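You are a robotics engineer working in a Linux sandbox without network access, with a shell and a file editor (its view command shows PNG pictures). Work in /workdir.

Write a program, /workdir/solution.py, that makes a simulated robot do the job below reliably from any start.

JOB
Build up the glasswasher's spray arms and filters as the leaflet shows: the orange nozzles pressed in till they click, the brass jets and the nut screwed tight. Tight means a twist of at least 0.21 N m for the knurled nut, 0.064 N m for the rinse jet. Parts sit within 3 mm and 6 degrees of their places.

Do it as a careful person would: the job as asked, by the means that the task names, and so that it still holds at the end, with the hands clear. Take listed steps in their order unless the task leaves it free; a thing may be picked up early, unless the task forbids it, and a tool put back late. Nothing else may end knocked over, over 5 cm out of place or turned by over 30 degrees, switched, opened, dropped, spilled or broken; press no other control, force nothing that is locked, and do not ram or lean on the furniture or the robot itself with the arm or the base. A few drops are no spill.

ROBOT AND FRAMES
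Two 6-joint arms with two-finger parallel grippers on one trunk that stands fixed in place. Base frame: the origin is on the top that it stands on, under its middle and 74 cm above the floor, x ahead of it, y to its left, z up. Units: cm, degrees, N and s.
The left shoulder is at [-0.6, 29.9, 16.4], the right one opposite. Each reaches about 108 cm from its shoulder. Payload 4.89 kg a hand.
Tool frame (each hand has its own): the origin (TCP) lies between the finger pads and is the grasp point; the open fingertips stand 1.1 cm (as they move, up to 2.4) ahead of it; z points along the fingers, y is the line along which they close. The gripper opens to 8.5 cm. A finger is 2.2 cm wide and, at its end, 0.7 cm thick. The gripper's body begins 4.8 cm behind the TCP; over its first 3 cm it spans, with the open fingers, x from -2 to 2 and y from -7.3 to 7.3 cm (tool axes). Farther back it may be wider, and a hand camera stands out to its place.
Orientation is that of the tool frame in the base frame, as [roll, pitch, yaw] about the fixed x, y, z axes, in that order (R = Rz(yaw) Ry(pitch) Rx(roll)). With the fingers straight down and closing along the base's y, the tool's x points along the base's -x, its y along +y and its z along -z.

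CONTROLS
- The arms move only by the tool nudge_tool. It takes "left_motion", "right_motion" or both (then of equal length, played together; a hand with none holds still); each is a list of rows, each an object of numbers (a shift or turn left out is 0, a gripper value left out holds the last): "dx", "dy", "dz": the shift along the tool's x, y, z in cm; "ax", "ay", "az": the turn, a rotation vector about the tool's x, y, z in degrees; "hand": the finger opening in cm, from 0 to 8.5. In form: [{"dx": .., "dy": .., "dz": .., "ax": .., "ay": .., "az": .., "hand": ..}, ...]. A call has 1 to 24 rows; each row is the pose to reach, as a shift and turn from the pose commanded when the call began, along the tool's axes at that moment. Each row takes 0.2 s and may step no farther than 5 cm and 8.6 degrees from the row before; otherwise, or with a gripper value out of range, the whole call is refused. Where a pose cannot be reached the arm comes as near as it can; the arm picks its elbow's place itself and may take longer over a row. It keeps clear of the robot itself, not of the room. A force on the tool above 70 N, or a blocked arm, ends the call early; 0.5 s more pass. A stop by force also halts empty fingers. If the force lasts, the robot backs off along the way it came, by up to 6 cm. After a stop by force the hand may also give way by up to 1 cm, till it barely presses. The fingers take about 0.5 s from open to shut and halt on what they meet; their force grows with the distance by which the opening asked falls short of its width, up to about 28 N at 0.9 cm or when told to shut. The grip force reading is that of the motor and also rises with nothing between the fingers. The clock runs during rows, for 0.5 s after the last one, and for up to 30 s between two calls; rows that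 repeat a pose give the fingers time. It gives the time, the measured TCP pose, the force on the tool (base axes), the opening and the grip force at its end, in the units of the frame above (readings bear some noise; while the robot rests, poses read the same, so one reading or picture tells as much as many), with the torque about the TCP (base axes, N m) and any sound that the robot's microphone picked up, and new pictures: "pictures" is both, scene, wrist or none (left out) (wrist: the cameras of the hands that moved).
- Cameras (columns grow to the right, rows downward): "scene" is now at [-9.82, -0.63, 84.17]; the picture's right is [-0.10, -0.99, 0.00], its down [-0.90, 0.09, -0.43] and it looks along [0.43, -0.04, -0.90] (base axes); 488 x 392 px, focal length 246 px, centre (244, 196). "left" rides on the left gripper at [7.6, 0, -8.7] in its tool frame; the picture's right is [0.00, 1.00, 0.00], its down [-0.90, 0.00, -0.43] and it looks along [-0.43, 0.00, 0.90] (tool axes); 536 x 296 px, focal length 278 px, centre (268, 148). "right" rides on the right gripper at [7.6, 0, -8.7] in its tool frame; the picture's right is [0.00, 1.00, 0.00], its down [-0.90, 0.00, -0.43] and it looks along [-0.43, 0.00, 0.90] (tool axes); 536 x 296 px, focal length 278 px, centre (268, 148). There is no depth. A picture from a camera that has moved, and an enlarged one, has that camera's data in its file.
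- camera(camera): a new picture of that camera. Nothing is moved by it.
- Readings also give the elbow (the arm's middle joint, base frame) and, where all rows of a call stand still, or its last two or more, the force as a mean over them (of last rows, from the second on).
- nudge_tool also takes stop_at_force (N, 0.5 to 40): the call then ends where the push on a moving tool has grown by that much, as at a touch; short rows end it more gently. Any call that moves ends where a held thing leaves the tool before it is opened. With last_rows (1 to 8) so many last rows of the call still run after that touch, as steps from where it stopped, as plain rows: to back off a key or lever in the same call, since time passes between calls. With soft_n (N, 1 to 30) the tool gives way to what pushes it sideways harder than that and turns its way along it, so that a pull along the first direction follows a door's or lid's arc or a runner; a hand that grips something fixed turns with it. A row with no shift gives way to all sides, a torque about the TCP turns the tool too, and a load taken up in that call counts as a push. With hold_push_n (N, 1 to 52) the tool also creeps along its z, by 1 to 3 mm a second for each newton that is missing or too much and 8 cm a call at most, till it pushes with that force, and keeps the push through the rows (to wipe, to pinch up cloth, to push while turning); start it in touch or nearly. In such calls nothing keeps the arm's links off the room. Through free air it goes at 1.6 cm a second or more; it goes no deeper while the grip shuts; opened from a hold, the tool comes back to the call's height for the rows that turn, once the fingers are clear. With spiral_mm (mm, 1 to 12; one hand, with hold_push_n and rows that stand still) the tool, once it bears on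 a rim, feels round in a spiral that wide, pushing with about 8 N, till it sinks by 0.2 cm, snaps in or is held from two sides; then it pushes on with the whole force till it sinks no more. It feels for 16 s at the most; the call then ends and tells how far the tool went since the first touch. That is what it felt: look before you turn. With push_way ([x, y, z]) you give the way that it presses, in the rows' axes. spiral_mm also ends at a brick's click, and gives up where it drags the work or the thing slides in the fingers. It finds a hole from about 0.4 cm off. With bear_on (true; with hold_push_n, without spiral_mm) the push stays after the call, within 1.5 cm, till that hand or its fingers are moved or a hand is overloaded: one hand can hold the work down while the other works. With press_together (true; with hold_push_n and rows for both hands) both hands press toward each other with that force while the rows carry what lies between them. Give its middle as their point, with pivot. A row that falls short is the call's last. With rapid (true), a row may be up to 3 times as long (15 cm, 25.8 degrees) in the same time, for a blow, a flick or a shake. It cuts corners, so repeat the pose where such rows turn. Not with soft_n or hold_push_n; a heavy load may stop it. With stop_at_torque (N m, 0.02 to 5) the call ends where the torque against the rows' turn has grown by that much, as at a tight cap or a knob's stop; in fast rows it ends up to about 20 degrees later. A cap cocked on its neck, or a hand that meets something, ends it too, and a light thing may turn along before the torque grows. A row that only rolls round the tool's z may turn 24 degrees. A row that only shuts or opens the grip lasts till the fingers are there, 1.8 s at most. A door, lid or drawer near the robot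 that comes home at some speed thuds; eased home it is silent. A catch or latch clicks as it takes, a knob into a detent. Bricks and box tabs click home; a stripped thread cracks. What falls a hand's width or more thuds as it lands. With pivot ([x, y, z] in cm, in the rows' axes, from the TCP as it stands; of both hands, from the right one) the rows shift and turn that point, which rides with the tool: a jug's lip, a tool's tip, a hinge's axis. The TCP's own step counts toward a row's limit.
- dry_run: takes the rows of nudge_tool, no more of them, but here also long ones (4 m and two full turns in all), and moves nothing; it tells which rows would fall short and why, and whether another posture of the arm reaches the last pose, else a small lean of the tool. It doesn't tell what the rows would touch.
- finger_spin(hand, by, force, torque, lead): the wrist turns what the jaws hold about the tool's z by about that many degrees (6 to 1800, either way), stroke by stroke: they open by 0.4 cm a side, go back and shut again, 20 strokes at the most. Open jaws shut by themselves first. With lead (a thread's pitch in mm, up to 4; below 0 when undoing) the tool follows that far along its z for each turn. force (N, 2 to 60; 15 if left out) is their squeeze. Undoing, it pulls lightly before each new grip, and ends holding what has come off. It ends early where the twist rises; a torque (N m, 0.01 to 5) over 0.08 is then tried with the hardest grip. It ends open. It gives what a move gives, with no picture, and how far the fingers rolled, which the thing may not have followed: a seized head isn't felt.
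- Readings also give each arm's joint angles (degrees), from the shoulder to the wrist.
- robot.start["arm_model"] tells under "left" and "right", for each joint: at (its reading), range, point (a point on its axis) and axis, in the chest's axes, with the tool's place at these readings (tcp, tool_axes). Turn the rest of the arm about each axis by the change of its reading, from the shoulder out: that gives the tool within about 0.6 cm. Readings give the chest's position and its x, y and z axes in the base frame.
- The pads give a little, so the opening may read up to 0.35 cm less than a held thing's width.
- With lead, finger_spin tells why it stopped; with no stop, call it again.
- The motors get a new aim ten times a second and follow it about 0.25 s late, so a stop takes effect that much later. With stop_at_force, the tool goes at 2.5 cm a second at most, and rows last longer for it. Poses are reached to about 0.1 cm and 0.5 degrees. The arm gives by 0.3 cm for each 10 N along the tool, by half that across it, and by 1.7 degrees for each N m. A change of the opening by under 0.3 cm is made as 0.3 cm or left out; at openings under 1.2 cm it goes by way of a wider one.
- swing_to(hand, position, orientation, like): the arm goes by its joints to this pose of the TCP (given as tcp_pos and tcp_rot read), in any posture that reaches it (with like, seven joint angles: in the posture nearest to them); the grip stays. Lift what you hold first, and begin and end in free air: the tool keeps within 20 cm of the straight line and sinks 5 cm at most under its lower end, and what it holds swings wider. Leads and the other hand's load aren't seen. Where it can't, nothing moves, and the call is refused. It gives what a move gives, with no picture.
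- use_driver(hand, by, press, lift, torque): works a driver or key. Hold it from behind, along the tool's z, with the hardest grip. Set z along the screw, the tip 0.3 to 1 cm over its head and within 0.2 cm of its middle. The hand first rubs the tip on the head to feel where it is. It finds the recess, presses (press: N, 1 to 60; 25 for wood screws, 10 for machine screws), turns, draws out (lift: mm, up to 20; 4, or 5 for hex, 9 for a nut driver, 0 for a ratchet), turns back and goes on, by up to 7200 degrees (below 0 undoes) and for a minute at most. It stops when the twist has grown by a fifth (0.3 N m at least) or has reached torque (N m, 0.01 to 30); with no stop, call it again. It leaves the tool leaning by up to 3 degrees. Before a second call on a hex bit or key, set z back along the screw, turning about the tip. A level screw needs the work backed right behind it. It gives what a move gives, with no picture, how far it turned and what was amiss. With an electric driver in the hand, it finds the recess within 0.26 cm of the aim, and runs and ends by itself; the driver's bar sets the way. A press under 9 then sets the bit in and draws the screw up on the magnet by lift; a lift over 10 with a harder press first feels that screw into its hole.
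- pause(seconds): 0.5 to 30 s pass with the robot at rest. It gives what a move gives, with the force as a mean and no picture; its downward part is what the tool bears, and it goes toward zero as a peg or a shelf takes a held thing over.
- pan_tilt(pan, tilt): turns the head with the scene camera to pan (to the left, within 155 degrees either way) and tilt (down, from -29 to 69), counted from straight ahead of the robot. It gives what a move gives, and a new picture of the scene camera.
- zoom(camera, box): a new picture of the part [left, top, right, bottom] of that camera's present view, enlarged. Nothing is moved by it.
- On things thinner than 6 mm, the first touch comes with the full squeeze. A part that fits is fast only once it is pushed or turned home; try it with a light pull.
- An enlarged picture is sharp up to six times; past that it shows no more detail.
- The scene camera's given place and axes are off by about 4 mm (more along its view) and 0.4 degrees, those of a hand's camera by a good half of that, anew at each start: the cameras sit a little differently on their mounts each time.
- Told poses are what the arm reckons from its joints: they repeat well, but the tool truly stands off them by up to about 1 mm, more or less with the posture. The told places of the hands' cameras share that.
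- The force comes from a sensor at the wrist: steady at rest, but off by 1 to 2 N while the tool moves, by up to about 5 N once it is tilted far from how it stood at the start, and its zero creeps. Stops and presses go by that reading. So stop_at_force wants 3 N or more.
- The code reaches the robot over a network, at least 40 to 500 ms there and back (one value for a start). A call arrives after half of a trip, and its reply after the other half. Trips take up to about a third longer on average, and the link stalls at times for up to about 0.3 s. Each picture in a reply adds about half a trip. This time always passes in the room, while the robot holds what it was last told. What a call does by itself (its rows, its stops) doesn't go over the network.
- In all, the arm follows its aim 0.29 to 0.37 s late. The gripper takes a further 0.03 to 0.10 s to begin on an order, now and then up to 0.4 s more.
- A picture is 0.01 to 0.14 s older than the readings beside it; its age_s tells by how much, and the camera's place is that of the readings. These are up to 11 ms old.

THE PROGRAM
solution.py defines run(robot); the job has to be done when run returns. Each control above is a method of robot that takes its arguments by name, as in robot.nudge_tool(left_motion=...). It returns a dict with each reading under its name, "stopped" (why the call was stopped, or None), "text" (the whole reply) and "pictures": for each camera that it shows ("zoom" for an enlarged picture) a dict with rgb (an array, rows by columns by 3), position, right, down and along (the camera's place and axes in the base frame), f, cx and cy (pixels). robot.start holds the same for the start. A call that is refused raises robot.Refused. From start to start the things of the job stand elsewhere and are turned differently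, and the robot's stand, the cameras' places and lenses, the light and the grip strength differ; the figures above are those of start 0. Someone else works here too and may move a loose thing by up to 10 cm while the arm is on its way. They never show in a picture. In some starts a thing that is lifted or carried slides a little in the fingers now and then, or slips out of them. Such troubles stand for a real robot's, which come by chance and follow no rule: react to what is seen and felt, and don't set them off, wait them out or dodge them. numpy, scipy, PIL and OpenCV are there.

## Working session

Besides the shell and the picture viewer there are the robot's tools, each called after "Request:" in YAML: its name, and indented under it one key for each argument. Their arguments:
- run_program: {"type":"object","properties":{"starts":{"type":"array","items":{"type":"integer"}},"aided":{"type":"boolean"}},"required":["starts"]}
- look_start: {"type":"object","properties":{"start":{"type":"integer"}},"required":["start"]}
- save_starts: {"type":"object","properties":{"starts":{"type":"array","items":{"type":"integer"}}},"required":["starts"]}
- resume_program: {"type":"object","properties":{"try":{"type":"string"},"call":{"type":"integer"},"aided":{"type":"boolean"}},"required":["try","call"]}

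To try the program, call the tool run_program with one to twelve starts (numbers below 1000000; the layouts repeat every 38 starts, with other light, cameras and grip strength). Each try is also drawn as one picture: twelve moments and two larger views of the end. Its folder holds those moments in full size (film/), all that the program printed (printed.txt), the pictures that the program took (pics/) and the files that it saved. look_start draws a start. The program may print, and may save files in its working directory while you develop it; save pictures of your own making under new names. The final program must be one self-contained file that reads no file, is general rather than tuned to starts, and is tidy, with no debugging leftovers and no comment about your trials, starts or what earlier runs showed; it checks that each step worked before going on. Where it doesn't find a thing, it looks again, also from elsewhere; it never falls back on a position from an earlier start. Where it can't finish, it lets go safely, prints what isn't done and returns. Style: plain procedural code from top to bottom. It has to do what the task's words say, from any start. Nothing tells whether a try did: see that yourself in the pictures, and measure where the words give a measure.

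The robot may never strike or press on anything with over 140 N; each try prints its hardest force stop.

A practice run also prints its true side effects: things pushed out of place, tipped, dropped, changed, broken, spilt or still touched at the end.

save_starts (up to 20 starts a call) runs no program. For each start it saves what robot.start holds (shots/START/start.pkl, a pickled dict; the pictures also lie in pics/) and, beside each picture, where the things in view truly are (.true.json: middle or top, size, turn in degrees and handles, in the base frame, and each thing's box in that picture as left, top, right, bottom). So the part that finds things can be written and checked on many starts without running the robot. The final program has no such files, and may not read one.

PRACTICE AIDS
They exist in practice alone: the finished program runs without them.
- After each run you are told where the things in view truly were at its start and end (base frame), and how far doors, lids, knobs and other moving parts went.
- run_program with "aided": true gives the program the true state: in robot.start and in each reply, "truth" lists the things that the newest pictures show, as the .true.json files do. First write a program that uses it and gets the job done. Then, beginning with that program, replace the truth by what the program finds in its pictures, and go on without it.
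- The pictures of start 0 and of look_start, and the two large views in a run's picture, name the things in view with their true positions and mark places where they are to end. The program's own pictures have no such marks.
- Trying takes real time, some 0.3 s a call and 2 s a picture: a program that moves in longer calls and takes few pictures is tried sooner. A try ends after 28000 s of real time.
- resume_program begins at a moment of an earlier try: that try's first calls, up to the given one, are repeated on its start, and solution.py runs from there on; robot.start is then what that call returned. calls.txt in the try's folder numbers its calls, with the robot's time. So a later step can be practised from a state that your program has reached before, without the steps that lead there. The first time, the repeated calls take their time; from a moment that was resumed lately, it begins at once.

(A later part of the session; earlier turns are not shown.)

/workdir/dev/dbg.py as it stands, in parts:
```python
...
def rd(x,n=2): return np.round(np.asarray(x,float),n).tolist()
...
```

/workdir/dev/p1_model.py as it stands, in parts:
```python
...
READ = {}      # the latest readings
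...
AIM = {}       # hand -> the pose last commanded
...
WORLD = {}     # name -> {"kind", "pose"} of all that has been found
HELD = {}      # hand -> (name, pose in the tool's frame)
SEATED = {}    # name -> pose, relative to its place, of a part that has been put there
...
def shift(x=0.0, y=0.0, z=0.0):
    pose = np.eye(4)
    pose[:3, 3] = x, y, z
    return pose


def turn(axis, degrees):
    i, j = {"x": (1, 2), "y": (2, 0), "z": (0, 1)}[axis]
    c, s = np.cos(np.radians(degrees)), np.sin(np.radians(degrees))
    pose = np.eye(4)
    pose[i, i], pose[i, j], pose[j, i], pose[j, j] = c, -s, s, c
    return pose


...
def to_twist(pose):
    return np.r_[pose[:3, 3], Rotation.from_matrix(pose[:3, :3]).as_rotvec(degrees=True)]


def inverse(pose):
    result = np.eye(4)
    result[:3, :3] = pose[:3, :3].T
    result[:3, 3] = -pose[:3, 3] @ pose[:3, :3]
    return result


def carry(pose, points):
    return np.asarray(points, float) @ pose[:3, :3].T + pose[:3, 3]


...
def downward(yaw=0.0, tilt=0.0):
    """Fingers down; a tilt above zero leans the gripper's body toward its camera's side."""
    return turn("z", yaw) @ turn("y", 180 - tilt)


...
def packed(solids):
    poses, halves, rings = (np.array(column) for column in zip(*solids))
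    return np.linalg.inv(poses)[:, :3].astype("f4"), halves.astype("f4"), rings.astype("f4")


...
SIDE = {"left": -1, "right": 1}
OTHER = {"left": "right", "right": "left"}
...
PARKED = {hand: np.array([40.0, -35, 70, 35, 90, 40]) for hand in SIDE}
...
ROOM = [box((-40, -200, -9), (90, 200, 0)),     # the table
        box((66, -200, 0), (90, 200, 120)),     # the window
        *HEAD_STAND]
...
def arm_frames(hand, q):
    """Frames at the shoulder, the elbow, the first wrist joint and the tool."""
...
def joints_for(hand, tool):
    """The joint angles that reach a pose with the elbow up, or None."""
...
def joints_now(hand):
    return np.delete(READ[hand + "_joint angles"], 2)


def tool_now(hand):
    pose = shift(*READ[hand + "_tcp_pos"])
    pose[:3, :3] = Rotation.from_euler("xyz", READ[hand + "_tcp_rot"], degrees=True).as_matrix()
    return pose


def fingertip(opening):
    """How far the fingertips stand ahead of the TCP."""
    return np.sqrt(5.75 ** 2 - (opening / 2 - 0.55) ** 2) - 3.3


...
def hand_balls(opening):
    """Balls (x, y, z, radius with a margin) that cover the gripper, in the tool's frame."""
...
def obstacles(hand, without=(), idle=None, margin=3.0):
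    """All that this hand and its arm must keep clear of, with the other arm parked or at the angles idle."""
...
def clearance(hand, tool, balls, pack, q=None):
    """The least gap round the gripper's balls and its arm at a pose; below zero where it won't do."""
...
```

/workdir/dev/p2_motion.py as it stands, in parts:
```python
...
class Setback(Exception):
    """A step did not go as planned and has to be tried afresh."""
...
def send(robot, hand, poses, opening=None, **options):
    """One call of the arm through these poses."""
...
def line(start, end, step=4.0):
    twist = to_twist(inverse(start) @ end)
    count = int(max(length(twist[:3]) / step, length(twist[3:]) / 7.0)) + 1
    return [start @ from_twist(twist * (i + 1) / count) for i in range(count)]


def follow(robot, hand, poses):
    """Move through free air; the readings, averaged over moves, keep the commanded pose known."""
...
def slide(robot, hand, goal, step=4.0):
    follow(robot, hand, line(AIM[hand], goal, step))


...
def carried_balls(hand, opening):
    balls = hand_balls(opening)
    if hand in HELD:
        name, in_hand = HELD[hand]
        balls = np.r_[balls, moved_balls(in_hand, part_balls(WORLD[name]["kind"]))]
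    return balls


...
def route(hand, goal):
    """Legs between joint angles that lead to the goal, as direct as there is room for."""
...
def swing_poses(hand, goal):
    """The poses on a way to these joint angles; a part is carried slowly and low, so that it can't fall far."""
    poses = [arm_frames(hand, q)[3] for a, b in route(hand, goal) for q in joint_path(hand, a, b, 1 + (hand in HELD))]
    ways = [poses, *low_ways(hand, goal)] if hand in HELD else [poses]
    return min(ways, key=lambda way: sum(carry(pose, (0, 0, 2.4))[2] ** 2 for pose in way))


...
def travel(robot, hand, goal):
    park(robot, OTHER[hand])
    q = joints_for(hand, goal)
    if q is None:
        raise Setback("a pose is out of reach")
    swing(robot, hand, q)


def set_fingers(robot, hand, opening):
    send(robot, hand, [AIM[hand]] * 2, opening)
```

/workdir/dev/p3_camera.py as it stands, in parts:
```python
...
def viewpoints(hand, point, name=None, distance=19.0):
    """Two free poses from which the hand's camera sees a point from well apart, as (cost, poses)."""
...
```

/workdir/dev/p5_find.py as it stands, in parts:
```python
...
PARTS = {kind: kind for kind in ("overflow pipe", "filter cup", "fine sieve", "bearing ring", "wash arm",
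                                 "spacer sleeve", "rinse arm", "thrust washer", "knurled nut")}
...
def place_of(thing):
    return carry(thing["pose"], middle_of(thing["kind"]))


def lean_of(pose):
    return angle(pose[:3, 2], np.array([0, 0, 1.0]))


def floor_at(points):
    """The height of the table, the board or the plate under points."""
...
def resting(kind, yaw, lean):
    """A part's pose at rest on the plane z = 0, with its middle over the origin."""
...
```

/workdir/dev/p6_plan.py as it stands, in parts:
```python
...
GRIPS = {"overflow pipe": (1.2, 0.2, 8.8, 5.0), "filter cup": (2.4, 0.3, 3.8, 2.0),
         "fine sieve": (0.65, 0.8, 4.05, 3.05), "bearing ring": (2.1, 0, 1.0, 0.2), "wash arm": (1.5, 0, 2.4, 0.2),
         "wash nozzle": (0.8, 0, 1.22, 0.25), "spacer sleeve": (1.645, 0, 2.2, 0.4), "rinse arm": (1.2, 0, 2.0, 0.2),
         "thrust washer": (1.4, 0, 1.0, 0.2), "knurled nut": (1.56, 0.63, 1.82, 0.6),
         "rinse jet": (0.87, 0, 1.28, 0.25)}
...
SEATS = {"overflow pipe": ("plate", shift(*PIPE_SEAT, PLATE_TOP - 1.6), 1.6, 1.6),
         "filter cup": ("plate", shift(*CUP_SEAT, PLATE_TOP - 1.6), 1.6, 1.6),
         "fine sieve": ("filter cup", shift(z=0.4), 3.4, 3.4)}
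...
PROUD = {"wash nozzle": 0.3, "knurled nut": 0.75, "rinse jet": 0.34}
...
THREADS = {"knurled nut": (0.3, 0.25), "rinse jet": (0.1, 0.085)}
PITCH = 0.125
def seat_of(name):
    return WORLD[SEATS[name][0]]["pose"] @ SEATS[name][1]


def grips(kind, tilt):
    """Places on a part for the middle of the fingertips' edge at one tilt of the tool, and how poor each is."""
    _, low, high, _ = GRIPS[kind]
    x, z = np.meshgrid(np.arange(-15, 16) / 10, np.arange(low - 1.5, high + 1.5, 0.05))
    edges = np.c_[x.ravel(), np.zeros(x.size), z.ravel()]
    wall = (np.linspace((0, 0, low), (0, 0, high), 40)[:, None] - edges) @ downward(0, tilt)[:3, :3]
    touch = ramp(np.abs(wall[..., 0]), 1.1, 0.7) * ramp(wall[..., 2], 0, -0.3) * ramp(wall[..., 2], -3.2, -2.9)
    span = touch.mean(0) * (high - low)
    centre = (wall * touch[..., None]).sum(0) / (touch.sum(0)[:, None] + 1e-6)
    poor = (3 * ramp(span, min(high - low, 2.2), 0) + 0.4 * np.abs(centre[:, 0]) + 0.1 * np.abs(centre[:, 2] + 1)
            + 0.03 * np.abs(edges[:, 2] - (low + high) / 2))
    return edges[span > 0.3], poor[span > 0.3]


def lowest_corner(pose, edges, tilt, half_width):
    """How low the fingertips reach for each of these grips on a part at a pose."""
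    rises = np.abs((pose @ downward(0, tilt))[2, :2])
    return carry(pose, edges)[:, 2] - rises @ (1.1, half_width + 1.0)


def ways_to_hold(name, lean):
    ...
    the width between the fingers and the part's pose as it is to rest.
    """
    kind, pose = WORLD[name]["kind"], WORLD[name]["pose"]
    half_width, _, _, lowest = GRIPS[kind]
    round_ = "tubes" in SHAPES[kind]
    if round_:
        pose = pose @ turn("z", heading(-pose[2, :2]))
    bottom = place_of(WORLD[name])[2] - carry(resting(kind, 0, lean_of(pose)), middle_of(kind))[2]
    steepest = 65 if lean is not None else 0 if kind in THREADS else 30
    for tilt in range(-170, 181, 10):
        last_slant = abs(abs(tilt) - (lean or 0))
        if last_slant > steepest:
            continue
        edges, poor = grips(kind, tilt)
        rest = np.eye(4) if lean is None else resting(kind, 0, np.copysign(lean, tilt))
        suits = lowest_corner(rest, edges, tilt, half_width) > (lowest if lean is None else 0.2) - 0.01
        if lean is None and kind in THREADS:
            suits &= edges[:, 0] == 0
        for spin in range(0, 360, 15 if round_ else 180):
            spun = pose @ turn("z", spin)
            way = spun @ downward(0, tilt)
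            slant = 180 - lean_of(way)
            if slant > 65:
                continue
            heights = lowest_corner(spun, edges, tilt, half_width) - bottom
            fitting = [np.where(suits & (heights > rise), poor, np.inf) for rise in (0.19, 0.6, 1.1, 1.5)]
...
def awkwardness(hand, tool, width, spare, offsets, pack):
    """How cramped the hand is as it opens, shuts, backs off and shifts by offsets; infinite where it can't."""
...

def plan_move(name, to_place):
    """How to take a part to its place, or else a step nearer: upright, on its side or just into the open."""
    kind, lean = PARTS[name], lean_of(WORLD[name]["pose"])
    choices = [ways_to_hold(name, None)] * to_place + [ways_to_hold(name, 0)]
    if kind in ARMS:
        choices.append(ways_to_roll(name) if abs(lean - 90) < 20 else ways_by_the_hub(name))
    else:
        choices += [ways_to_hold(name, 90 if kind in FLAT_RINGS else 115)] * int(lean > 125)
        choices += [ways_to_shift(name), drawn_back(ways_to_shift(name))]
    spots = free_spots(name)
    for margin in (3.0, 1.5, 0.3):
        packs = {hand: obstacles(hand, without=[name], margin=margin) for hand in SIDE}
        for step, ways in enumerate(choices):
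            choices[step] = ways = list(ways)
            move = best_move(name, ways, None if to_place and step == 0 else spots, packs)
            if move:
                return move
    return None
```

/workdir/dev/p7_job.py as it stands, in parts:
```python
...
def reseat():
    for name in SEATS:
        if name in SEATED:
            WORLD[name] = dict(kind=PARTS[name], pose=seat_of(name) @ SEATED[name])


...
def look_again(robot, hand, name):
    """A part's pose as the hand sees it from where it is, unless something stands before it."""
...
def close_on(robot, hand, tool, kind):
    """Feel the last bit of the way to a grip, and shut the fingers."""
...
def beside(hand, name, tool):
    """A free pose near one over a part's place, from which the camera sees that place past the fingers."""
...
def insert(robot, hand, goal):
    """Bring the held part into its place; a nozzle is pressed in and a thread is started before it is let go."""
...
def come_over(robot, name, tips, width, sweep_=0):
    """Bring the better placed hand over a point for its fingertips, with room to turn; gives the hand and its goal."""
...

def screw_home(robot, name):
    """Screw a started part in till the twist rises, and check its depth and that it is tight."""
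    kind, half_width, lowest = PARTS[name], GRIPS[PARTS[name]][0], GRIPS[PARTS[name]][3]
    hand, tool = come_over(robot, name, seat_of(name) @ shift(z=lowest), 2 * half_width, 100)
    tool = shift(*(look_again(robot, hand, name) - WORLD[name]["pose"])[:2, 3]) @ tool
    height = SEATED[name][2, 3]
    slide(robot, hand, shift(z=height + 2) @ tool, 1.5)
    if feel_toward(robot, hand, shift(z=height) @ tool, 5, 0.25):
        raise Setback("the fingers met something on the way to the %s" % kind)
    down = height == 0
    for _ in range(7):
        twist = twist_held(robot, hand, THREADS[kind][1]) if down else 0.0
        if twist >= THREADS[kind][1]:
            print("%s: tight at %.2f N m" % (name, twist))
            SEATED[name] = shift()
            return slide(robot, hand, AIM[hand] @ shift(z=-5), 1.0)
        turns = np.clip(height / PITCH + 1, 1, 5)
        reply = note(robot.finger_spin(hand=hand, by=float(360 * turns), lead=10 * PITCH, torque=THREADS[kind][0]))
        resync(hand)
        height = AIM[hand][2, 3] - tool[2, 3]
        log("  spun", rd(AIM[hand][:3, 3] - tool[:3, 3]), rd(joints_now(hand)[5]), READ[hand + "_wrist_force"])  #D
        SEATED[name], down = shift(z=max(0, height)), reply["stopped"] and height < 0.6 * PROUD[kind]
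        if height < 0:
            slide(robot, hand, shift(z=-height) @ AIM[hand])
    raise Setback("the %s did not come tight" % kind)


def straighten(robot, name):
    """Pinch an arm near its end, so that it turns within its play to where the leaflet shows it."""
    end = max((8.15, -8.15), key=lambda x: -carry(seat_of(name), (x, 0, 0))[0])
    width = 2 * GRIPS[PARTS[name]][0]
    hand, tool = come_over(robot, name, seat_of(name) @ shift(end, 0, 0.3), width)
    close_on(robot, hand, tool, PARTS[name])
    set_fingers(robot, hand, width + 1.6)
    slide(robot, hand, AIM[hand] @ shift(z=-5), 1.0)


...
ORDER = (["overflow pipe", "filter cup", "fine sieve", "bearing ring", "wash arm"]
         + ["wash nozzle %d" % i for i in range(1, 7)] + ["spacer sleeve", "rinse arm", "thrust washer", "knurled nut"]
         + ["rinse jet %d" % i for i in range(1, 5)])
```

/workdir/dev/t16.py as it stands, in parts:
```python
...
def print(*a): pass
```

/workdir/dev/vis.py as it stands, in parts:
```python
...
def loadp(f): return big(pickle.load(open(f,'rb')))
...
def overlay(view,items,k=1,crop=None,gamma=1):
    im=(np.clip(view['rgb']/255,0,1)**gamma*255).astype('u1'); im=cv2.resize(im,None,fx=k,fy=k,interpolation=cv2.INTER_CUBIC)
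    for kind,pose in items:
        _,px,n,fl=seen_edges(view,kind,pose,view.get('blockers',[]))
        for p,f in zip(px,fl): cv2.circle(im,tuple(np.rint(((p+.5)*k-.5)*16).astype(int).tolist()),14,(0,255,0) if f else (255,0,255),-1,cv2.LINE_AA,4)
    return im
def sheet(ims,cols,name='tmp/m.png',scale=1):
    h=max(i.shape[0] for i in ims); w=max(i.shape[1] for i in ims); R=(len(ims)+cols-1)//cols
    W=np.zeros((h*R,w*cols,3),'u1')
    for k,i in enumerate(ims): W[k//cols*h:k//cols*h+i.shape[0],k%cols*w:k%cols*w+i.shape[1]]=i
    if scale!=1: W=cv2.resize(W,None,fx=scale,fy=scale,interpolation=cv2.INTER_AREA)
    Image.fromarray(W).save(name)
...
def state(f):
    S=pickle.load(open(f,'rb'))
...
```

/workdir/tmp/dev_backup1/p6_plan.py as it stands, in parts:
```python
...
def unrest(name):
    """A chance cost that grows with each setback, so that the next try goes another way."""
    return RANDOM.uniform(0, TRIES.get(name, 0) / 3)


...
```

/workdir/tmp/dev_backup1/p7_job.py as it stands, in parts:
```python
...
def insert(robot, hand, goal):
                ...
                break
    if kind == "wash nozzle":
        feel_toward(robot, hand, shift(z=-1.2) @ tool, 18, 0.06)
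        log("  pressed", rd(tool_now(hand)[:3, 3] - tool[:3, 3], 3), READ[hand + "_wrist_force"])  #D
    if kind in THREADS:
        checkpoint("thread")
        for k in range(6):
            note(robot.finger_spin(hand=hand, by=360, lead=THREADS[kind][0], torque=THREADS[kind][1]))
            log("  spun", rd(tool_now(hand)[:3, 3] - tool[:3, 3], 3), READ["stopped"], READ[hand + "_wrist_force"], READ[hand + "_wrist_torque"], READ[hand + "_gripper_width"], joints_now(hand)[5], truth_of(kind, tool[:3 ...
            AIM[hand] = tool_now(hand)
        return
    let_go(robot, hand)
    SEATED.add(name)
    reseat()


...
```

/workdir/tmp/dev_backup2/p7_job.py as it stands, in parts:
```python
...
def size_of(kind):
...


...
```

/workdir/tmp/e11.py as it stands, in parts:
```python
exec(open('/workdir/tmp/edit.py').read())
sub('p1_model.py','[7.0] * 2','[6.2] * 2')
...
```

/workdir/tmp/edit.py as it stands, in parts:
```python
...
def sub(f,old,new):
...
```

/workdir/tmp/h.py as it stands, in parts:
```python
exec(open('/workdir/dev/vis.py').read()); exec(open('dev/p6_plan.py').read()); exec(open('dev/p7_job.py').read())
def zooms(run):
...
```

Request:
run_program:
  starts: [74,112,57]
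  aided: true

```text
start 74: the program ran to its end; ended at 170 s after 56 calls; force stops 0; side effects: none; picture: runs/057_start74/film.png
truly, at the start (base frame, cm): sump plate middle [33.3, -49.0, 8.9], turned -90.0 degrees; filter cup middle [39.9, -73.7, 3.1], turned 110.0 degrees; fine sieve middle [47.3, -81.7, 2.1], turned -35.0 degrees; overflow pipe middle [39.5, -66.8, 5.7], turned -90.0 degrees; bearing ring middle [16.3, -91.0, 0.5], turned 95.0 degrees; wash arm middle [30.5, -28.5, 2.4], turned 0.0 degrees; spacer sleeve middle [33.8, -70.0, 2.3], turned -4.0 degrees; rinse arm middle [34.6, -21.6, 2.2], turned -175.0 degrees; thrust washer middle [33.8, -86.3, 1.4], turned 179.0 degrees; knurled nut middle [14.0, -81.3, 1.5], turned -90.0 degrees; wash nozzle middle [24.4, -67.0, 2.0], turned -76.0 degrees; wash nozzle middle [14.4, -62.8, 0.8], turned 119.0 degrees; rinse jet middle [12.7, -75.8, 1.0], turned -129.0 degrees; rinse jet middle [19.7, -70.9, 2.2], turned -52.0 degrees; rinse jet middle [14.5, -66.4, 0.9], turned 92.0 degrees; rinse jet middle [20.5, -79.0, 2.2], turned 47.0 degrees
truly, at the end (base frame, cm): sump plate middle [33.3, -49.0, 8.9], turned -90.0 degrees; filter cup middle [39.9, -73.7, 3.1], turned 110.0 degrees; fine sieve middle [47.3, -81.7, 2.1], turned -35.0 degrees; overflow pipe middle [39.5, -66.8, 5.7], turned -90.0 degrees; bearing ring middle [16.3, -91.0, 0.5], turned 95.0 degrees; wash arm middle [30.5, -28.5, 2.4], turned 0.0 degrees; spacer sleeve middle [33.8, -70.0, 2.3], turned -4.0 degrees; rinse arm middle [34.6, -21.6, 2.2], turned -175.0 degrees; wash nozzle middle [14.8, -33.3, 0.8], turned -110.0 degrees; wash nozzle middle [24.4, -67.0, 2.0], turned -76.0 degrees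; wash nozzle middle [21.4, -16.5, 2.0], turned -141.0 degrees; wash nozzle middle [10.6, -55.9, 0.8], turned 50.0 degrees; wash nozzle middle [14.4, -62.8, 0.8], turned 119.0 degrees; rinse jet middle [19.7, -70.9, 2.2], turned -52.0 degrees; rinse jet middle [14.5, -66.4, 0.9], turned 92.0 degrees

start 112: the program ran to its end; ended at 164 s after 60 calls; force stops 0; side effects: none; picture: runs/057_start112/film.png
truly, at the start (base frame, cm): sump plate middle [33.3, -49.0, 8.9], turned -90.0 degrees; filter cup middle [39.9, -73.7, 3.1], turned 110.0 degrees; fine sieve middle [47.3, -81.7, 2.1], turned -35.0 degrees; overflow pipe middle [39.5, -66.8, 5.7], turned -90.0 degrees; bearing ring middle [16.4, -91.0, 0.5], turned 95.0 degrees; wash arm middle [30.5, -28.5, 2.4], turned 0.0 degrees; spacer sleeve middle [33.8, -70.0, 2.3], turned -4.0 degrees; rinse arm middle [34.6, -21.6, 2.2], turned -175.0 degrees; thrust washer middle [33.8, -86.3, 1.4], turned 179.0 degrees; knurled nut middle [14.1, -81.3, 1.5], turned -90.0 degrees; tart middle [38.4, -6.7, 1.4], turned 15.0 degrees; tart middle [38.4, 1.6, 1.4], turned -42.0 degrees; tart middle [30.0, -6.7, 1.4], turned -99.0 degrees; tart middle [30.0, 1.6, 1.4], turned -156.0 degrees; baking tray middle [30.0, -2.6, 0.4], turned 90.0 degrees; tart middle [21.6, -6.7, 1.4], turned 147.0 degrees
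truly, at the end (base frame, cm): sump plate middle [33.3, -49.0, 8.9], turned -90.0 degrees; filter cup middle [39.9, -73.7, 3.1], turned 110.0 degrees; fine sieve middle [47.3, -81.7, 2.1], turned -35.0 degrees; overflow pipe middle [39.5, -66.8, 5.7], turned -90.0 degrees; bearing ring middle [16.4, -91.0, 0.5], turned 95.0 degrees; wash arm middle [30.5, -28.5, 2.4], turned 0.0 degrees; spacer sleeve middle [33.8, -70.0, 2.3], turned -4.0 degrees; rinse arm middle [34.6, -21.6, 2.2], turned -175.0 degrees; knurled nut middle [14.1, -81.3, 1.5], turned -90.0 degrees; wash nozzle middle [14.8, -33.3, 0.8], turned -110.0 degrees; wash nozzle middle [24.4, -67.0, 2.0], turned -76.0 degrees; wash nozzle middle [21.4, -16.5, 2.0], turned -141.0 degrees; wash nozzle middle [10.6, -55.9, 0.8], turned 50.0 degrees; wash nozzle middle [14.4, -62.8, 0.8], turned 119.0 degrees; rinse jet middle [19.7, -70.9, 2.2], turned -52.0 degrees; rinse jet middle [14.5, -66.4, 0.9], turned 92.0 degrees

start 57: the program ran to its end; ended at 139 s after 52 calls; force stops 0; side effects: none; picture: runs/057_start57/film.png
truly, at the start (base frame, cm): sump plate middle [33.3, 1.0, 8.9], turned -90.0 degrees; filter cup middle [47.3, -32.2, 1.9], turned 143.0 degrees; fine sieve middle [46.4, -25.6, 2.7], turned 2.0 degrees; overflow pipe middle [43.1, -17.4, 5.7], turned -174.0 degrees; bearing ring middle [30.8, -28.1, 1.7], turned -149.0 degrees; wash arm middle [30.5, 21.5, 2.4], turned 0.0 degrees; spacer sleeve middle [35.6, -39.0, 1.1], turned -161.0 degrees; rinse arm middle [35.4, 29.7, 2.2], turned -13.0 degrees; thrust washer middle [36.7, -26.2, 1.7], turned 21.0 degrees; spray arm leaflet middle [56.4, 1.0, 13.3], turned -90.0 degrees; blue parts board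 middle [30.5, 1.0, 1.4], turned -90.0 degrees
truly, at the end (base frame, cm): sump plate middle [33.3, 1.0, 8.9], turned -90.0 degrees; filter cup middle [47.3, -32.2, 1.9], turned 143.0 degrees; fine sieve middle [46.4, -25.6, 2.7], turned 2.0 degrees; overflow pipe middle [43.1, -17.4, 5.7], turned -174.0 degrees; bearing ring middle [30.8, -28.1, 1.7], turned -149.0 degrees; wash arm middle [30.5, 21.5, 2.4], turned 0.0 degrees; spacer sleeve middle [35.6, -39.0, 1.1], turned -161.0 degrees; rinse arm middle [35.4, 29.7, 2.2], turned -13.0 degrees; thrust washer middle [36.7, -26.2, 1.7], turned 21.0 degrees; knurled nut middle [22.9, -34.6, 2.2], turned 178.0 degrees; wash nozzle middle [13.8, 16.5, 0.8], turned -32.0 degrees; wash nozzle middle [12.4, 11.1, 0.8], turned 87.0 degrees; wash nozzle middle [23.8, -26.7, 2.0], turned 79.0 degrees; wash nozzle middle [11.7, 18.9, 0.8], turned 104.0 degrees; wash nozzle middle [21.4, -30.4, 2.0], turned -60.0 degrees; wash nozzle middle [13.7, -8.2, 0.8], turned 106.0 degrees
```

```bash
cd /workdir; for s in 74 112 57; do echo == $s; cut -c1-1100 runs/057_start$s/log.txt; done; cat > tmp/x4.py <<'E'
__name__='x'
exec(open('tmp/h.py').read())
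D=loadp('runs/057_start74/survey.pkl'); state(glob.glob('runs/057_start74/state_*')[0]); v=D['view']
im=overlay(v,[(t['kind'],t['pose']) for t in WORLD.values()],gamma=.7); sheet([im],1,scale=.6)
E
python tmp/x4.py
```

```text
== 74
[17] rough board [30.79, -49.1, 0.0, -0.0, 0.0, 0.2]
[22] board [30.65, -49.12, 0.0, -0.0, 0.0, 0.36] (1380, 1536, 3)
[82] calibrated left 5 [0.09, 0.02, 0.45, -0.17, 0.12, 0.03] [33.26, -48.91, 1.24, -0.01, 0.0, -0.26] [0.92, 0.86, 0.88, 0.83, 0.89]
[126] calibrated right 6 [0.09, 0.02, -0.32, -0.02, 0.09, 0.05] [33.34, -48.91, 1.18, 0.01, 0.01, -0.03] [0.89, 0.9, 0.91, 0.87, 0.89, 0.91]
[126] survey {'overflow pipe': [39.5, -66.8, 5.7, 0.0, 0.77], 'filter cup': [40.0, -73.8, 3.1, 0.0, 0.92], 'fine sieve': [47.3, -81.7, 2.1, 0.0, 0.89], 'bearing ring': [16.4, -91.1, 0.5, 0.0, 0.95], 'wash arm': [30.5, -28.4, 2.4, 0.0, 1.0], 'spacer sleeve': [33.7, -69.9, 2.3, 0.0, 0.9], 'rinse arm': [34.6, -21.6, 2.2, 0.0, 0.92], 'thrust washer': [34.1, -86.7, 1.0, 22.0, 0.77], 'knurled nut': [41.0, -76.3, 2.7, 47.0, 0.8], 'wash nozzle 1': [14.9, -33.2, 0.8, 90.0, 0.93], 'wash nozzle 2': [21.5, -16.4, 2.0, 90.0, 0.93], 'wash nozzle 3': None, 'wash nozzle 4': [14.4, -62.7, 0.8, 90.0, 0.81], 'wash nozzle 5': [9.8, -72.5, 0.8, 90.0, 0.9], 'wash nozzle 6': [24.4, -67.0, 2.0, 90.0, 0.88], 'rinse jet 1': [19.7, -70.9, 2.1, 0.0, 0.92], 'rinse jet 2': [14.5, -66.3, 0.9, 90.0, 0.75], 'rinse jet 3': [20.5, -79.0, 2.1, 0.0, 0.92], 'rinse jet 4': [12.7, -75.9, 0.9, 90.0, 0.84]}
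[126] == CHECKPOINT 53 survey
[126] True {'left': array([ 40., -35.,  70.,  35.,  90.,  40.]), 'right': array([ 83., -35.,  70.,  35.,  90.,  40.])}
== 112
[17] rough board [30.1, -49.07, 0.0, -0.0, 0.0, 0.73]
[22] board [30.26, -49.07, 0.0, -0.0, 0.0, 0.33] (1542, 1710, 3)
[80] calibrated left 5 [0.24, 0.02, 0.12, 0.28, -0.19, 0.21] [33.41, -48.98, 1.21, -0.0, 0.0, 0.08] [0.88, 0.86, 0.85, 0.82, 0.9]
[121] calibrated right 6 [-0.01, -0.12, -0.07, -0.04, -0.07, -0.09] [33.42, -49.05, 1.18, -0.01, 0.0, -0.04] [0.9, 0.9, 0.89, 0.87, 0.89, 0.9]
[121] survey {'overflow pipe': [39.7, -66.8, 5.7, 0.0, 0.76], 'filter cup': [40.1, -73.8, 3.1, 0.0, 0.94], 'fine sieve': [47.5, -81.7, 2.1, 0.0, 0.9], 'bearing ring': [16.6, -91.1, 0.5, 0.0, 0.96], 'wash arm': [30.6, -28.5, 2.4, 0.0, 0.99], 'spacer sleeve': [33.9, -70.0, 2.3, 0.0, 0.88], 'rinse arm': [34.7, -21.7, 2.2, 0.0, 0.9], 'thrust washer': [34.2, -86.8, 0.9, 21.0, 0.82], 'knurled nut': [42.3, -75.9, 2.5, 44.0, 0.78], 'wash nozzle 1': [21.5, -16.5, 2.0, 90.0, 0.92], 'wash nozzle 2': [10.0, -72.6, 0.8, 90.0, 0.95], 'wash nozzle 3': [24.6, -67.1, 2.0, 90.0, 0.91], 'wash nozzle 4': [14.9, -33.3, 0.8, 90.0, 0.89], 'wash nozzle 5': [14.5, -62.9, 0.8, 90.0, 0.88], 'wash nozzle 6': None, 'rinse jet 1': [20.7, -79.1, 2.1, 0.0, 0.94], 'rinse jet 2': [19.8, -70.9, 2.1, 0.0, 0.94], 'rinse jet 3': [14.7, -66.4, 1.0, 39.0, 0.83], 'rinse jet 4': [12.7, -75.5, 1.0, 0.0, 0.85]}
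[121] == CHECKPOINT 57 survey
[121] True {'left': array([ 40., -35.,  70.,  35.,  90.,  40.]), 'right': array([ 83., -35.,  70.,  35.,  90.,  40.])}
== 57
[13] rough board [30.63, 1.52, 0.0, -0.0, 0.0, 0.18]
[16] board [30.56, 1.64, 0.0, -0.0, 0.0, 0.29] (936, 1566, 3)
[54] calibrated left 6 [0.13, -0.07, 0.52, 0.3, 0.1, 0.05] [33.21, 0.96, 1.21, -0.0, 0.01, 0.01] [0.93, 0.93, 0.89, 0.91, 0.84, 0.88]
[98] calibrated right 7 [-0.2, 0.09, -0.05, -0.02, -0.27, -0.11] [33.21, 1.06, 1.2, -0.01, 0.0, 0.13] [0.89, 0.93, 0.88, 0.9, 0.82, 0.87, 0.84]
[98] survey {'overflow pipe': [43.1, -17.4, 5.7, 0.0, 0.88], 'filter cup': [47.4, -32.3, 1.9, 0.0, 0.93], 'fine sieve': [46.4, -25.7, 2.6, 23.0, 0.94], 'bearing ring': [30.6, -28.0, 2.2, 2.0, 0.96], 'wash arm': [30.3, 21.5, 2.4, 0.0, 0.99], 'spacer sleeve': [35.6, -39.1, 1.1, 0.0, 0.87], 'rinse arm': [35.3, 29.8, 2.2, 0.0, 0.92], 'thrust washer': [36.7, -26.2, 1.7, 0.0, 0.91], 'knurled nut': [22.9, -34.7, 2.1, 0.0, 0.96], 'wash nozzle 1': [13.6, 16.5, 0.8, 90.0, 0.95], 'wash nozzle 2': [11.5, 18.8, 0.8, 90.0, 0.92], 'wash nozzle 3': [21.4, -30.5, 2.0, 90.0, 0.97], 'wash nozzle 4': [23.8, -26.7, 2.0, 90.0, 0.89], 'wash nozzle 5': [12.3, 11.0, 0.8, 90.0, 0.93], 'wash nozzle 6': [13.7, -8.2, 0.8, 90.0, 0.9], 'rinse jet 1': [11.2, -16.8, 1.0, 0.0, 0.97], 'rinse jet 2': [12.2, -12.2, 1.0, 0.0, 0.96], 'rinse jet 3': [16.8, -30.2, 2.1, 0.0, 0.95], 'rinse jet 4': [23.4, -18.6, 2.1, 0.0, 0.9]}
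[98] == CHECKPOINT 49 survey
[98] True {'left': array([ 40., -35.,  70.,  35.,  90.,  40.]), 'right': array([ 40., -35.,  70.,  35.,  90.,  40.])}
```

View /workdir/tmp/m.png

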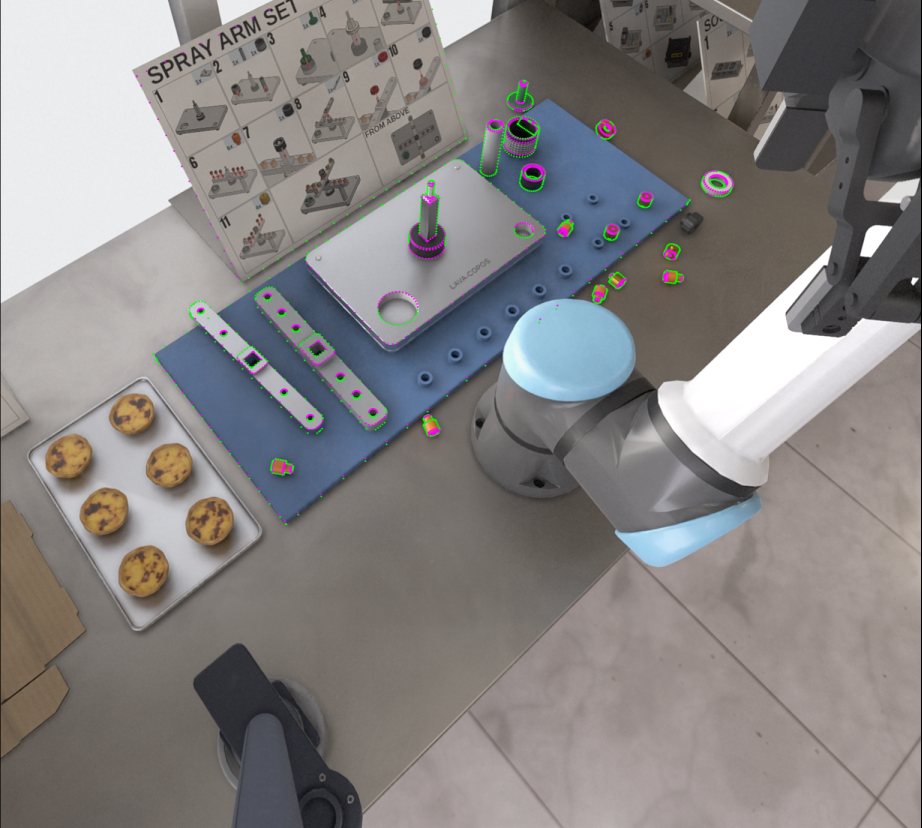

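```bash
cd /workdir; cat > tmp/e12.py <<'E'
exec(open('/workdir/tmp/edit.py').read())
sub('p6_plan.py','''def grips(kind, tilt):''','''def room_to_roll(pose):
    """Whether a hand can stand upright over a place and roll there without meeting the robot itself."""
    tools = [pose @ downward(yaw) @ shift(z=-fingertip(4.0)) for yaw in range(0, 360, 30)]
    return any(sum(clearance(hand, tool, hand_balls(4.0), packed(ROOM)) > 0 for tool in tools) > 9 for hand in SIDE)


def grips(kind, tilt):''')
sub('p6_plan.py','''    steepest = 65 if lean is not None else 0 if kind in THREADS else 30
''','''    steepest = 65 if lean is not None else 0 if kind in THREADS and room_to_roll(seat_of(name)) else 30
''')
sub('p6_plan.py','''        if lean is None and kind in THREADS:
''','''        if lean is None and kind in THREADS and tilt == 0:
''')
sub('p6_plan.py','''def plan_move(name, to_place):''','''def plan_stroke(name):
    """The hand, and its poses 7 degrees apart, for a slanted stroke that screws a part in."""
    kind, options = PARTS[name], []
    half_width, _, _, lowest = GRIPS[kind]
    packs = {hand: obstacles(hand, without=[name]) for hand in SIDE}
    for tilt in range(-30, 31, 10):
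        edges, poor = grips(kind, tilt)
        edge = edges[np.where(lowest_corner(np.eye(4), edges, tilt, half_width) > lowest, poor, np.inf).argmin()]
        grip = shift(*edge) @ downward(0, tilt) @ shift(z=-fingertip(2 * half_width))
        tools = [seat_of(name) @ turn("z", -7 * step) @ grip for step in range(65)]
        for hand in SIDE:
            costs = np.array([awkwardness(hand, tool, 2 * half_width, 1.0, (), packs[hand]) for tool in tools])
            for first, count in itertools.product(range(52), (5, 7, 10, 13)):
                cost = costs[first:first + count].max() + 40 / count + abs(tilt) / 20 + unrest(name)
                options.append((cost, hand, tools[first:first + count]))
    cost, hand, tools = min(options, key=lambda option: option[0])
    log("stroke", hand, len(tools), rd(cost), rd(180 - lean_of(tools[0])))  #D
    if cost == np.inf:
        raise Setback("there is no room to turn the %s" % kind)
    return hand, tools


def plan_move(name, to_place):''')
sub('p7_job.py','''def screw_home(robot, name):
    """Screw a started part in till the twist rises, and check its depth and that it is tight."""
''','''def twist_about(hand, point):
    """The twist on a tool about the upright through a point."""
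    lever = (tool_now(hand)[:3, 3] - point) / 100
    return READ[hand + "_wrist_torque"][2] + np.cross(lever, READ[hand + "_wrist_force"])[2]


def screw_by_strokes(robot, name):
    """Screw a started part in with a slanting hand, and check its depth and that it is tight."""
    kind, width = PARTS[name], 2 * GRIPS[PARTS[name]][0]
    hand, tools = plan_stroke(name)
    set_fingers(robot, hand, width + 1.0)
    travel(robot, hand, tools[0] @ shift(z=-5))
    aside = shift(*(look_again(robot, hand, name) - WORLD[name]["pose"])[:2, 3])
    tools, axis = [aside @ tool for tool in tools], (aside @ seat_of(name))[:3, 3]
    close_on(robot, hand, tools[0], kind)
    advance = PITCH * 7 * (len(tools) - 1) / 360
    for _ in range(int(2 * PROUD[kind] / advance)):
        set_fingers(robot, hand, width - 0.4)
        if send(robot, hand, tools + tools[-1:] * 3)["stopped"]:
            break
        held = twist_about(hand, axis)
        log("  stroke", READ[hand + "_wrist_force"], READ[hand + "_wrist_torque"], READ[hand + "_gripper_force"], rd(to_twist(inverse(tools[-1]) @ tool_now(hand))))  #D
        set_fingers(robot, hand, width + 1.0)
        twist, height = held - twist_about(hand, axis), SEATED[name][2, 3]
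        log("     twist", rd(twist, 3), rd(height), READ[hand + "_wrist_force"], READ[hand + "_wrist_torque"])  #D
        if twist >= THREADS[kind][1] and height < 0.5 * PROUD[kind]:
            print("%s: tight at %.2f N m" % (name, twist))
            SEATED[name] = shift()
            return slide(robot, hand, AIM[hand] @ shift(z=-5), 1.0)
        SEATED[name] = shift(z=max(0, height - advance * (twist < THREADS[kind][1])))
        follow(robot, hand, tools[::-1])
    raise Setback("the %s did not come tight" % kind)


def screw_home(robot, name):
    """Screw a started part in till the twist rises, and check its depth and that it is tight."""
    if not room_to_roll(seat_of(name)):
        return screw_by_strokes(robot, name)
''')
sub('p7_job.py','''    end = max((8.15, -8.15), key=lambda x: -carry(seat_of(name), (x, 0, 0))[0])
    width = 2 * GRIPS[PARTS[name]][0]
    hand, tool = come_over(robot, name, seat_of(name) @ shift(end, 0, 0.3), width)
''','''    ends = [seat_of(name) @ shift(x, 0, 0.3) for x in (8.15, -8.15)]
    width = 2 * GRIPS[PARTS[name]][0]
    hand, tool = come_over(robot, name, max(ends, key=lambda end: (room_to_roll(end), -end[0, 3])), width)
''')
E
python tmp/e12.py; cat > tmp/sim.py <<'E'
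__name__='x'
exec(open('tmp/h.py').read()); import time
def log(*a): print('     ',*a)
def put(name,x,y,yaw,lean): WORLD[name]=dict(kind=PARTS[name],pose=shift(x,y,floor_at((x,y,0)))@resting(PARTS[name],yaw,lean))
def setq(h,q): READ[h+'_joint angles']=np.insert(q,2,0); AIM[h]=arm_frames(h,q)[3]
def go(h,tool,op,tag):
    READ[h+'_gripper_width']=op; o=OTHER[h]
    try:
        if np.abs(joints_now(o)-PARKED[o]).max()>8: route(o,PARKED[o]); setq(o,PARKED[o])
        q=joints_for(h,tool)
        if q is None: print('      !! unreachable',tag); return
        t=time.time(); P=swing_poses(h,q)
        if len(P)>70 or time.time()-t>6: print('      long way',tag,len(P),rd(time.time()-t,1))
    except Setback as e: print('      !!',tag,e)
    setq(h,joints_for(h,tool))
def look(name,hand):
    p=place_of(WORLD[name]); o={h:viewpoints(h,p,name,18+size_of(PARTS[name])/2) for h in SIDE}; h=min(o,key=lambda e:o[e][0]+3*(e!=hand))
    if o[h][0]>4: print('      view',h,rd(o[h][0]))
    for t in o[h][1]: go(h,t,3,'view')
def whole(names):
  for h in SIDE: setq(h,PARKED[h]); READ[h+'_gripper_width']=8.5
  for name in names:
    for k in range(6):
        t=time.time(); m=plan_move(name,True); t=time.time()-t
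        if not m: print(name,'NO MOVE',rd(place_of(WORLD[name]))); break
        h=m['hand']; look(name,h)
        print(name,rd(place_of(WORLD[name]),0),h,'final' if m['final'] else rd(m['goal'][:3,3],0),'lean',rd(lean_of(m['goal']),0),'slant',rd(180-lean_of(m['pose']@m['grip']),0),rd(180-lean_of(m['goal']@m['grip']),0),'cost',rd(m['cost'],1),'t',rd(t,0),flush=True)
        tool=m['pose']@m['grip']; go(h,tool@shift(z=-5),m['width']+m['spare'],'pick'); HELD[h]=name,inverse(m['grip']); setq(h,joints_for(h,shift(*m['out'])@shift(z=3)@tool)); READ[h+'_gripper_width']=m['width']
        g=m['goal']@m['grip']
        if m['final']:
            b=beside(h,name,shift(z=SEATS[name][3])@g); go(h,b,m['width'],'beside'); c=clearance(h,b,carried_balls(h,m['width']),obstacles(h))
            worst=min(clearance(h,p,carried_balls(h,m['width']),obstacles(h)) for p in line(b,shift(z=SEATS[name][3]+2)@g,1))
            if min(c,worst)<.5: print('      beside gap',rd(c),rd(worst))
        else: go(h,shift(z=3)@g,m['width'],'down')
        del HELD[h]; WORLD[name]['pose']=m['goal']; setq(h,joints_for(h,g@shift(z=-5)))
        if m['final']: break
    SEATED[name]=shift(); reseat()
    if PARTS[name] in THREADS:
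        if room_to_roll(seat_of(name)): print('      rolls')
        else: h,T=plan_stroke(name); go(h,T[0]@shift(z=-5),2.7,'stroke'); print('      ',rd(joints_for(h,T[0]),0),rd(joints_for(h,T[-1]),0))
if len(sys.argv)<2:
    state(glob.glob('runs/057_start74/state_*')[0]); put('wash nozzle 3',10.6,-55.9,50,90); put('knurled nut',14,-81.3,0,90); put('thrust washer',33.8,-86.3,90,90)
    whole(ORDER)
E
time python tmp/sim.py
```

```text
overflow pipe [39.0, -67.0, 6.0] right final lean 0.0 slant 10.0 10.0 cost 0.3 t 1.0
filter cup [40.0, -74.0, 3.0] right final lean 0.0 slant 20.0 20.0 cost 2.3 t 1.0
fine sieve [47.0, -82.0, 2.0] right final lean 0.0 slant 20.0 20.0 cost 3.8 t 1.0
bearing ring [16.0, -91.0, 0.0] right final lean 0.0 slant 30.0 30.0 cost 3.7 t 2.0
wash arm [31.0, -28.0, 2.0] right final lean 0.0 slant 30.0 30.0 cost 3.1 t 1.0
wash nozzle 1 [15.0, -33.0, 1.0] left [29.0, -15.0, 2.0] lean 90.0 slant 30.0 30.0 cost 28.7 t 2.0
      long way down 132 1.0
wash nozzle 1 [28.0, -15.0, 2.0] left [32.0, -29.0, 2.0] lean 0.0 slant 40.0 50.0 cost 3.9 t 1.0
wash nozzle 1 [32.0, -29.0, 2.0] right final lean 0.0 slant 10.0 10.0 cost 2.5 t 2.0
wash nozzle 2 [22.0, -16.0, 2.0] left [21.0, -17.0, 2.0] lean 90.0 slant 0.0 0.0 cost 8.1 t 2.0
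wash nozzle 2 [21.0, -17.0, 2.0] left [21.0, -17.0, 2.0] lean 0.0 slant 40.0 50.0 cost 3.8 t 1.0
wash nozzle 2 [21.0, -17.0, 2.0] left final lean 0.0 slant 10.0 10.0 cost 2.0 t 1.0
      view right 4.12
wash nozzle 3 [11.0, -56.0, 1.0] right [30.0, -80.0, 2.0] lean 90.0 slant 62.0 62.0 cost 15.9 t 3.0
wash nozzle 3 [30.0, -80.0, 2.0] right [30.0, -80.0, 2.0] lean 0.0 slant 40.0 50.0 cost 3.6 t 0.0
wash nozzle 3 [30.0, -80.0, 2.0] right final lean 0.0 slant 0.0 0.0 cost 1.1 t 0.0
wash nozzle 4 [14.0, -63.0, 1.0] right [30.0, -80.0, 2.0] lean 90.0 slant 15.0 15.0 cost 16.3 t 7.0
wash nozzle 4 [30.0, -80.0, 2.0] right [30.0, -80.0, 2.0] lean 0.0 slant 40.0 50.0 cost 3.7 t 0.0
wash nozzle 4 [30.0, -80.0, 2.0] right final lean 0.0 slant 0.0 0.0 cost 1.6 t 0.0
wash nozzle 5 [10.0, -72.0, 1.0] right [30.0, -92.0, 1.0] lean 90.0 slant 0.0 0.0 cost 9.8 t 7.0
wash nozzle 5 [30.0, -92.0, 1.0] right [30.0, -92.0, 1.0] lean 0.0 slant 30.0 60.0 cost 3.7 t 0.0
wash nozzle 5 [30.0, -92.0, 1.0] right final lean 0.0 slant 0.0 0.0 cost 1.1 t 0.0
wash nozzle 6 [24.0, -67.0, 2.0] right [30.0, -80.0, 2.0] lean 90.0 slant 15.0 15.0 cost 11.5 t 3.0
wash nozzle 6 [30.0, -80.0, 2.0] right [30.0, -80.0, 2.0] lean 0.0 slant 30.0 60.0 cost 3.8 t 0.0
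wash nozzle 6 [30.0, -80.0, 2.0] right final lean 0.0 slant 0.0 0.0 cost 1.6 t 0.0
spacer sleeve [34.0, -70.0, 2.0] right final lean 0.0 slant 0.0 0.0 cost 1.0 t 0.0
rinse arm [35.0, -22.0, 2.0] right final lean 0.0 slant 0.0 0.0 cost 1.5 t 0.0
thrust washer [34.0, -86.0, 1.0] right [30.0, -83.0, 3.0] lean 90.0 slant 0.0 0.0 cost 6.9 t 3.0
thrust washer [30.0, -83.0, 3.0] right [30.0, -83.0, 1.0] lean 0.0 slant 30.0 60.0 cost 3.9 t 0.0
thrust washer [30.0, -83.0, 2.0] right final lean 0.0 slant 0.0 0.0 cost 1.1 t 0.0
knurled nut [14.0, -81.0, 2.0] right [30.0, -81.0, 1.0] lean 0.0 slant 40.0 50.0 cost 2.7 t 1.0
knurled nut [30.0, -81.0, 2.0] right final lean 0.0 slant 0.0 0.0 cost 0.5 t 0.0
      rolls
rinse jet 1 [20.0, -71.0, 2.0] right final lean 0.0 slant 0.0 0.0 cost 2.3 t 0.0
      rolls
rinse jet 2 [15.0, -66.0, 1.0] right [32.0, -69.0, 2.0] lean 0.0 slant 30.0 60.0 cost 8.0 t 1.0
rinse jet 2 [32.0, -69.0, 2.0] right final lean 0.0 slant 0.0 0.0 cost 1.1 t 0.0
      rolls
rinse jet 3 [20.0, -79.0, 2.0] right final lean 0.0 slant 20.0 20.0 cost 2.4 t 1.0
      stroke right 13 4.61 20.01
       [-40.0, -42.0, 143.0, 94.0, 109.0, -70.0] [-63.0, -38.0, 138.0, 81.0, 93.0, -10.0]
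rinse jet 4 [13.0, -76.0, 1.0] right [30.0, -92.0, 1.0] lean 90.0 slant 0.0 0.0 cost 9.0 t 4.0
rinse jet 4 [30.0, -92.0, 1.0] right [30.0, -92.0, 0.0] lean 0.0 slant 30.0 60.0 cost 3.9 t 0.0
rinse jet 4 [30.0, -92.0, 1.0] right final lean 0.0 slant 0.0 0.0 cost 1.0 t 0.0
      rolls
real	1m22.371s
user	1m21.142s
sys	0m0.184s
```

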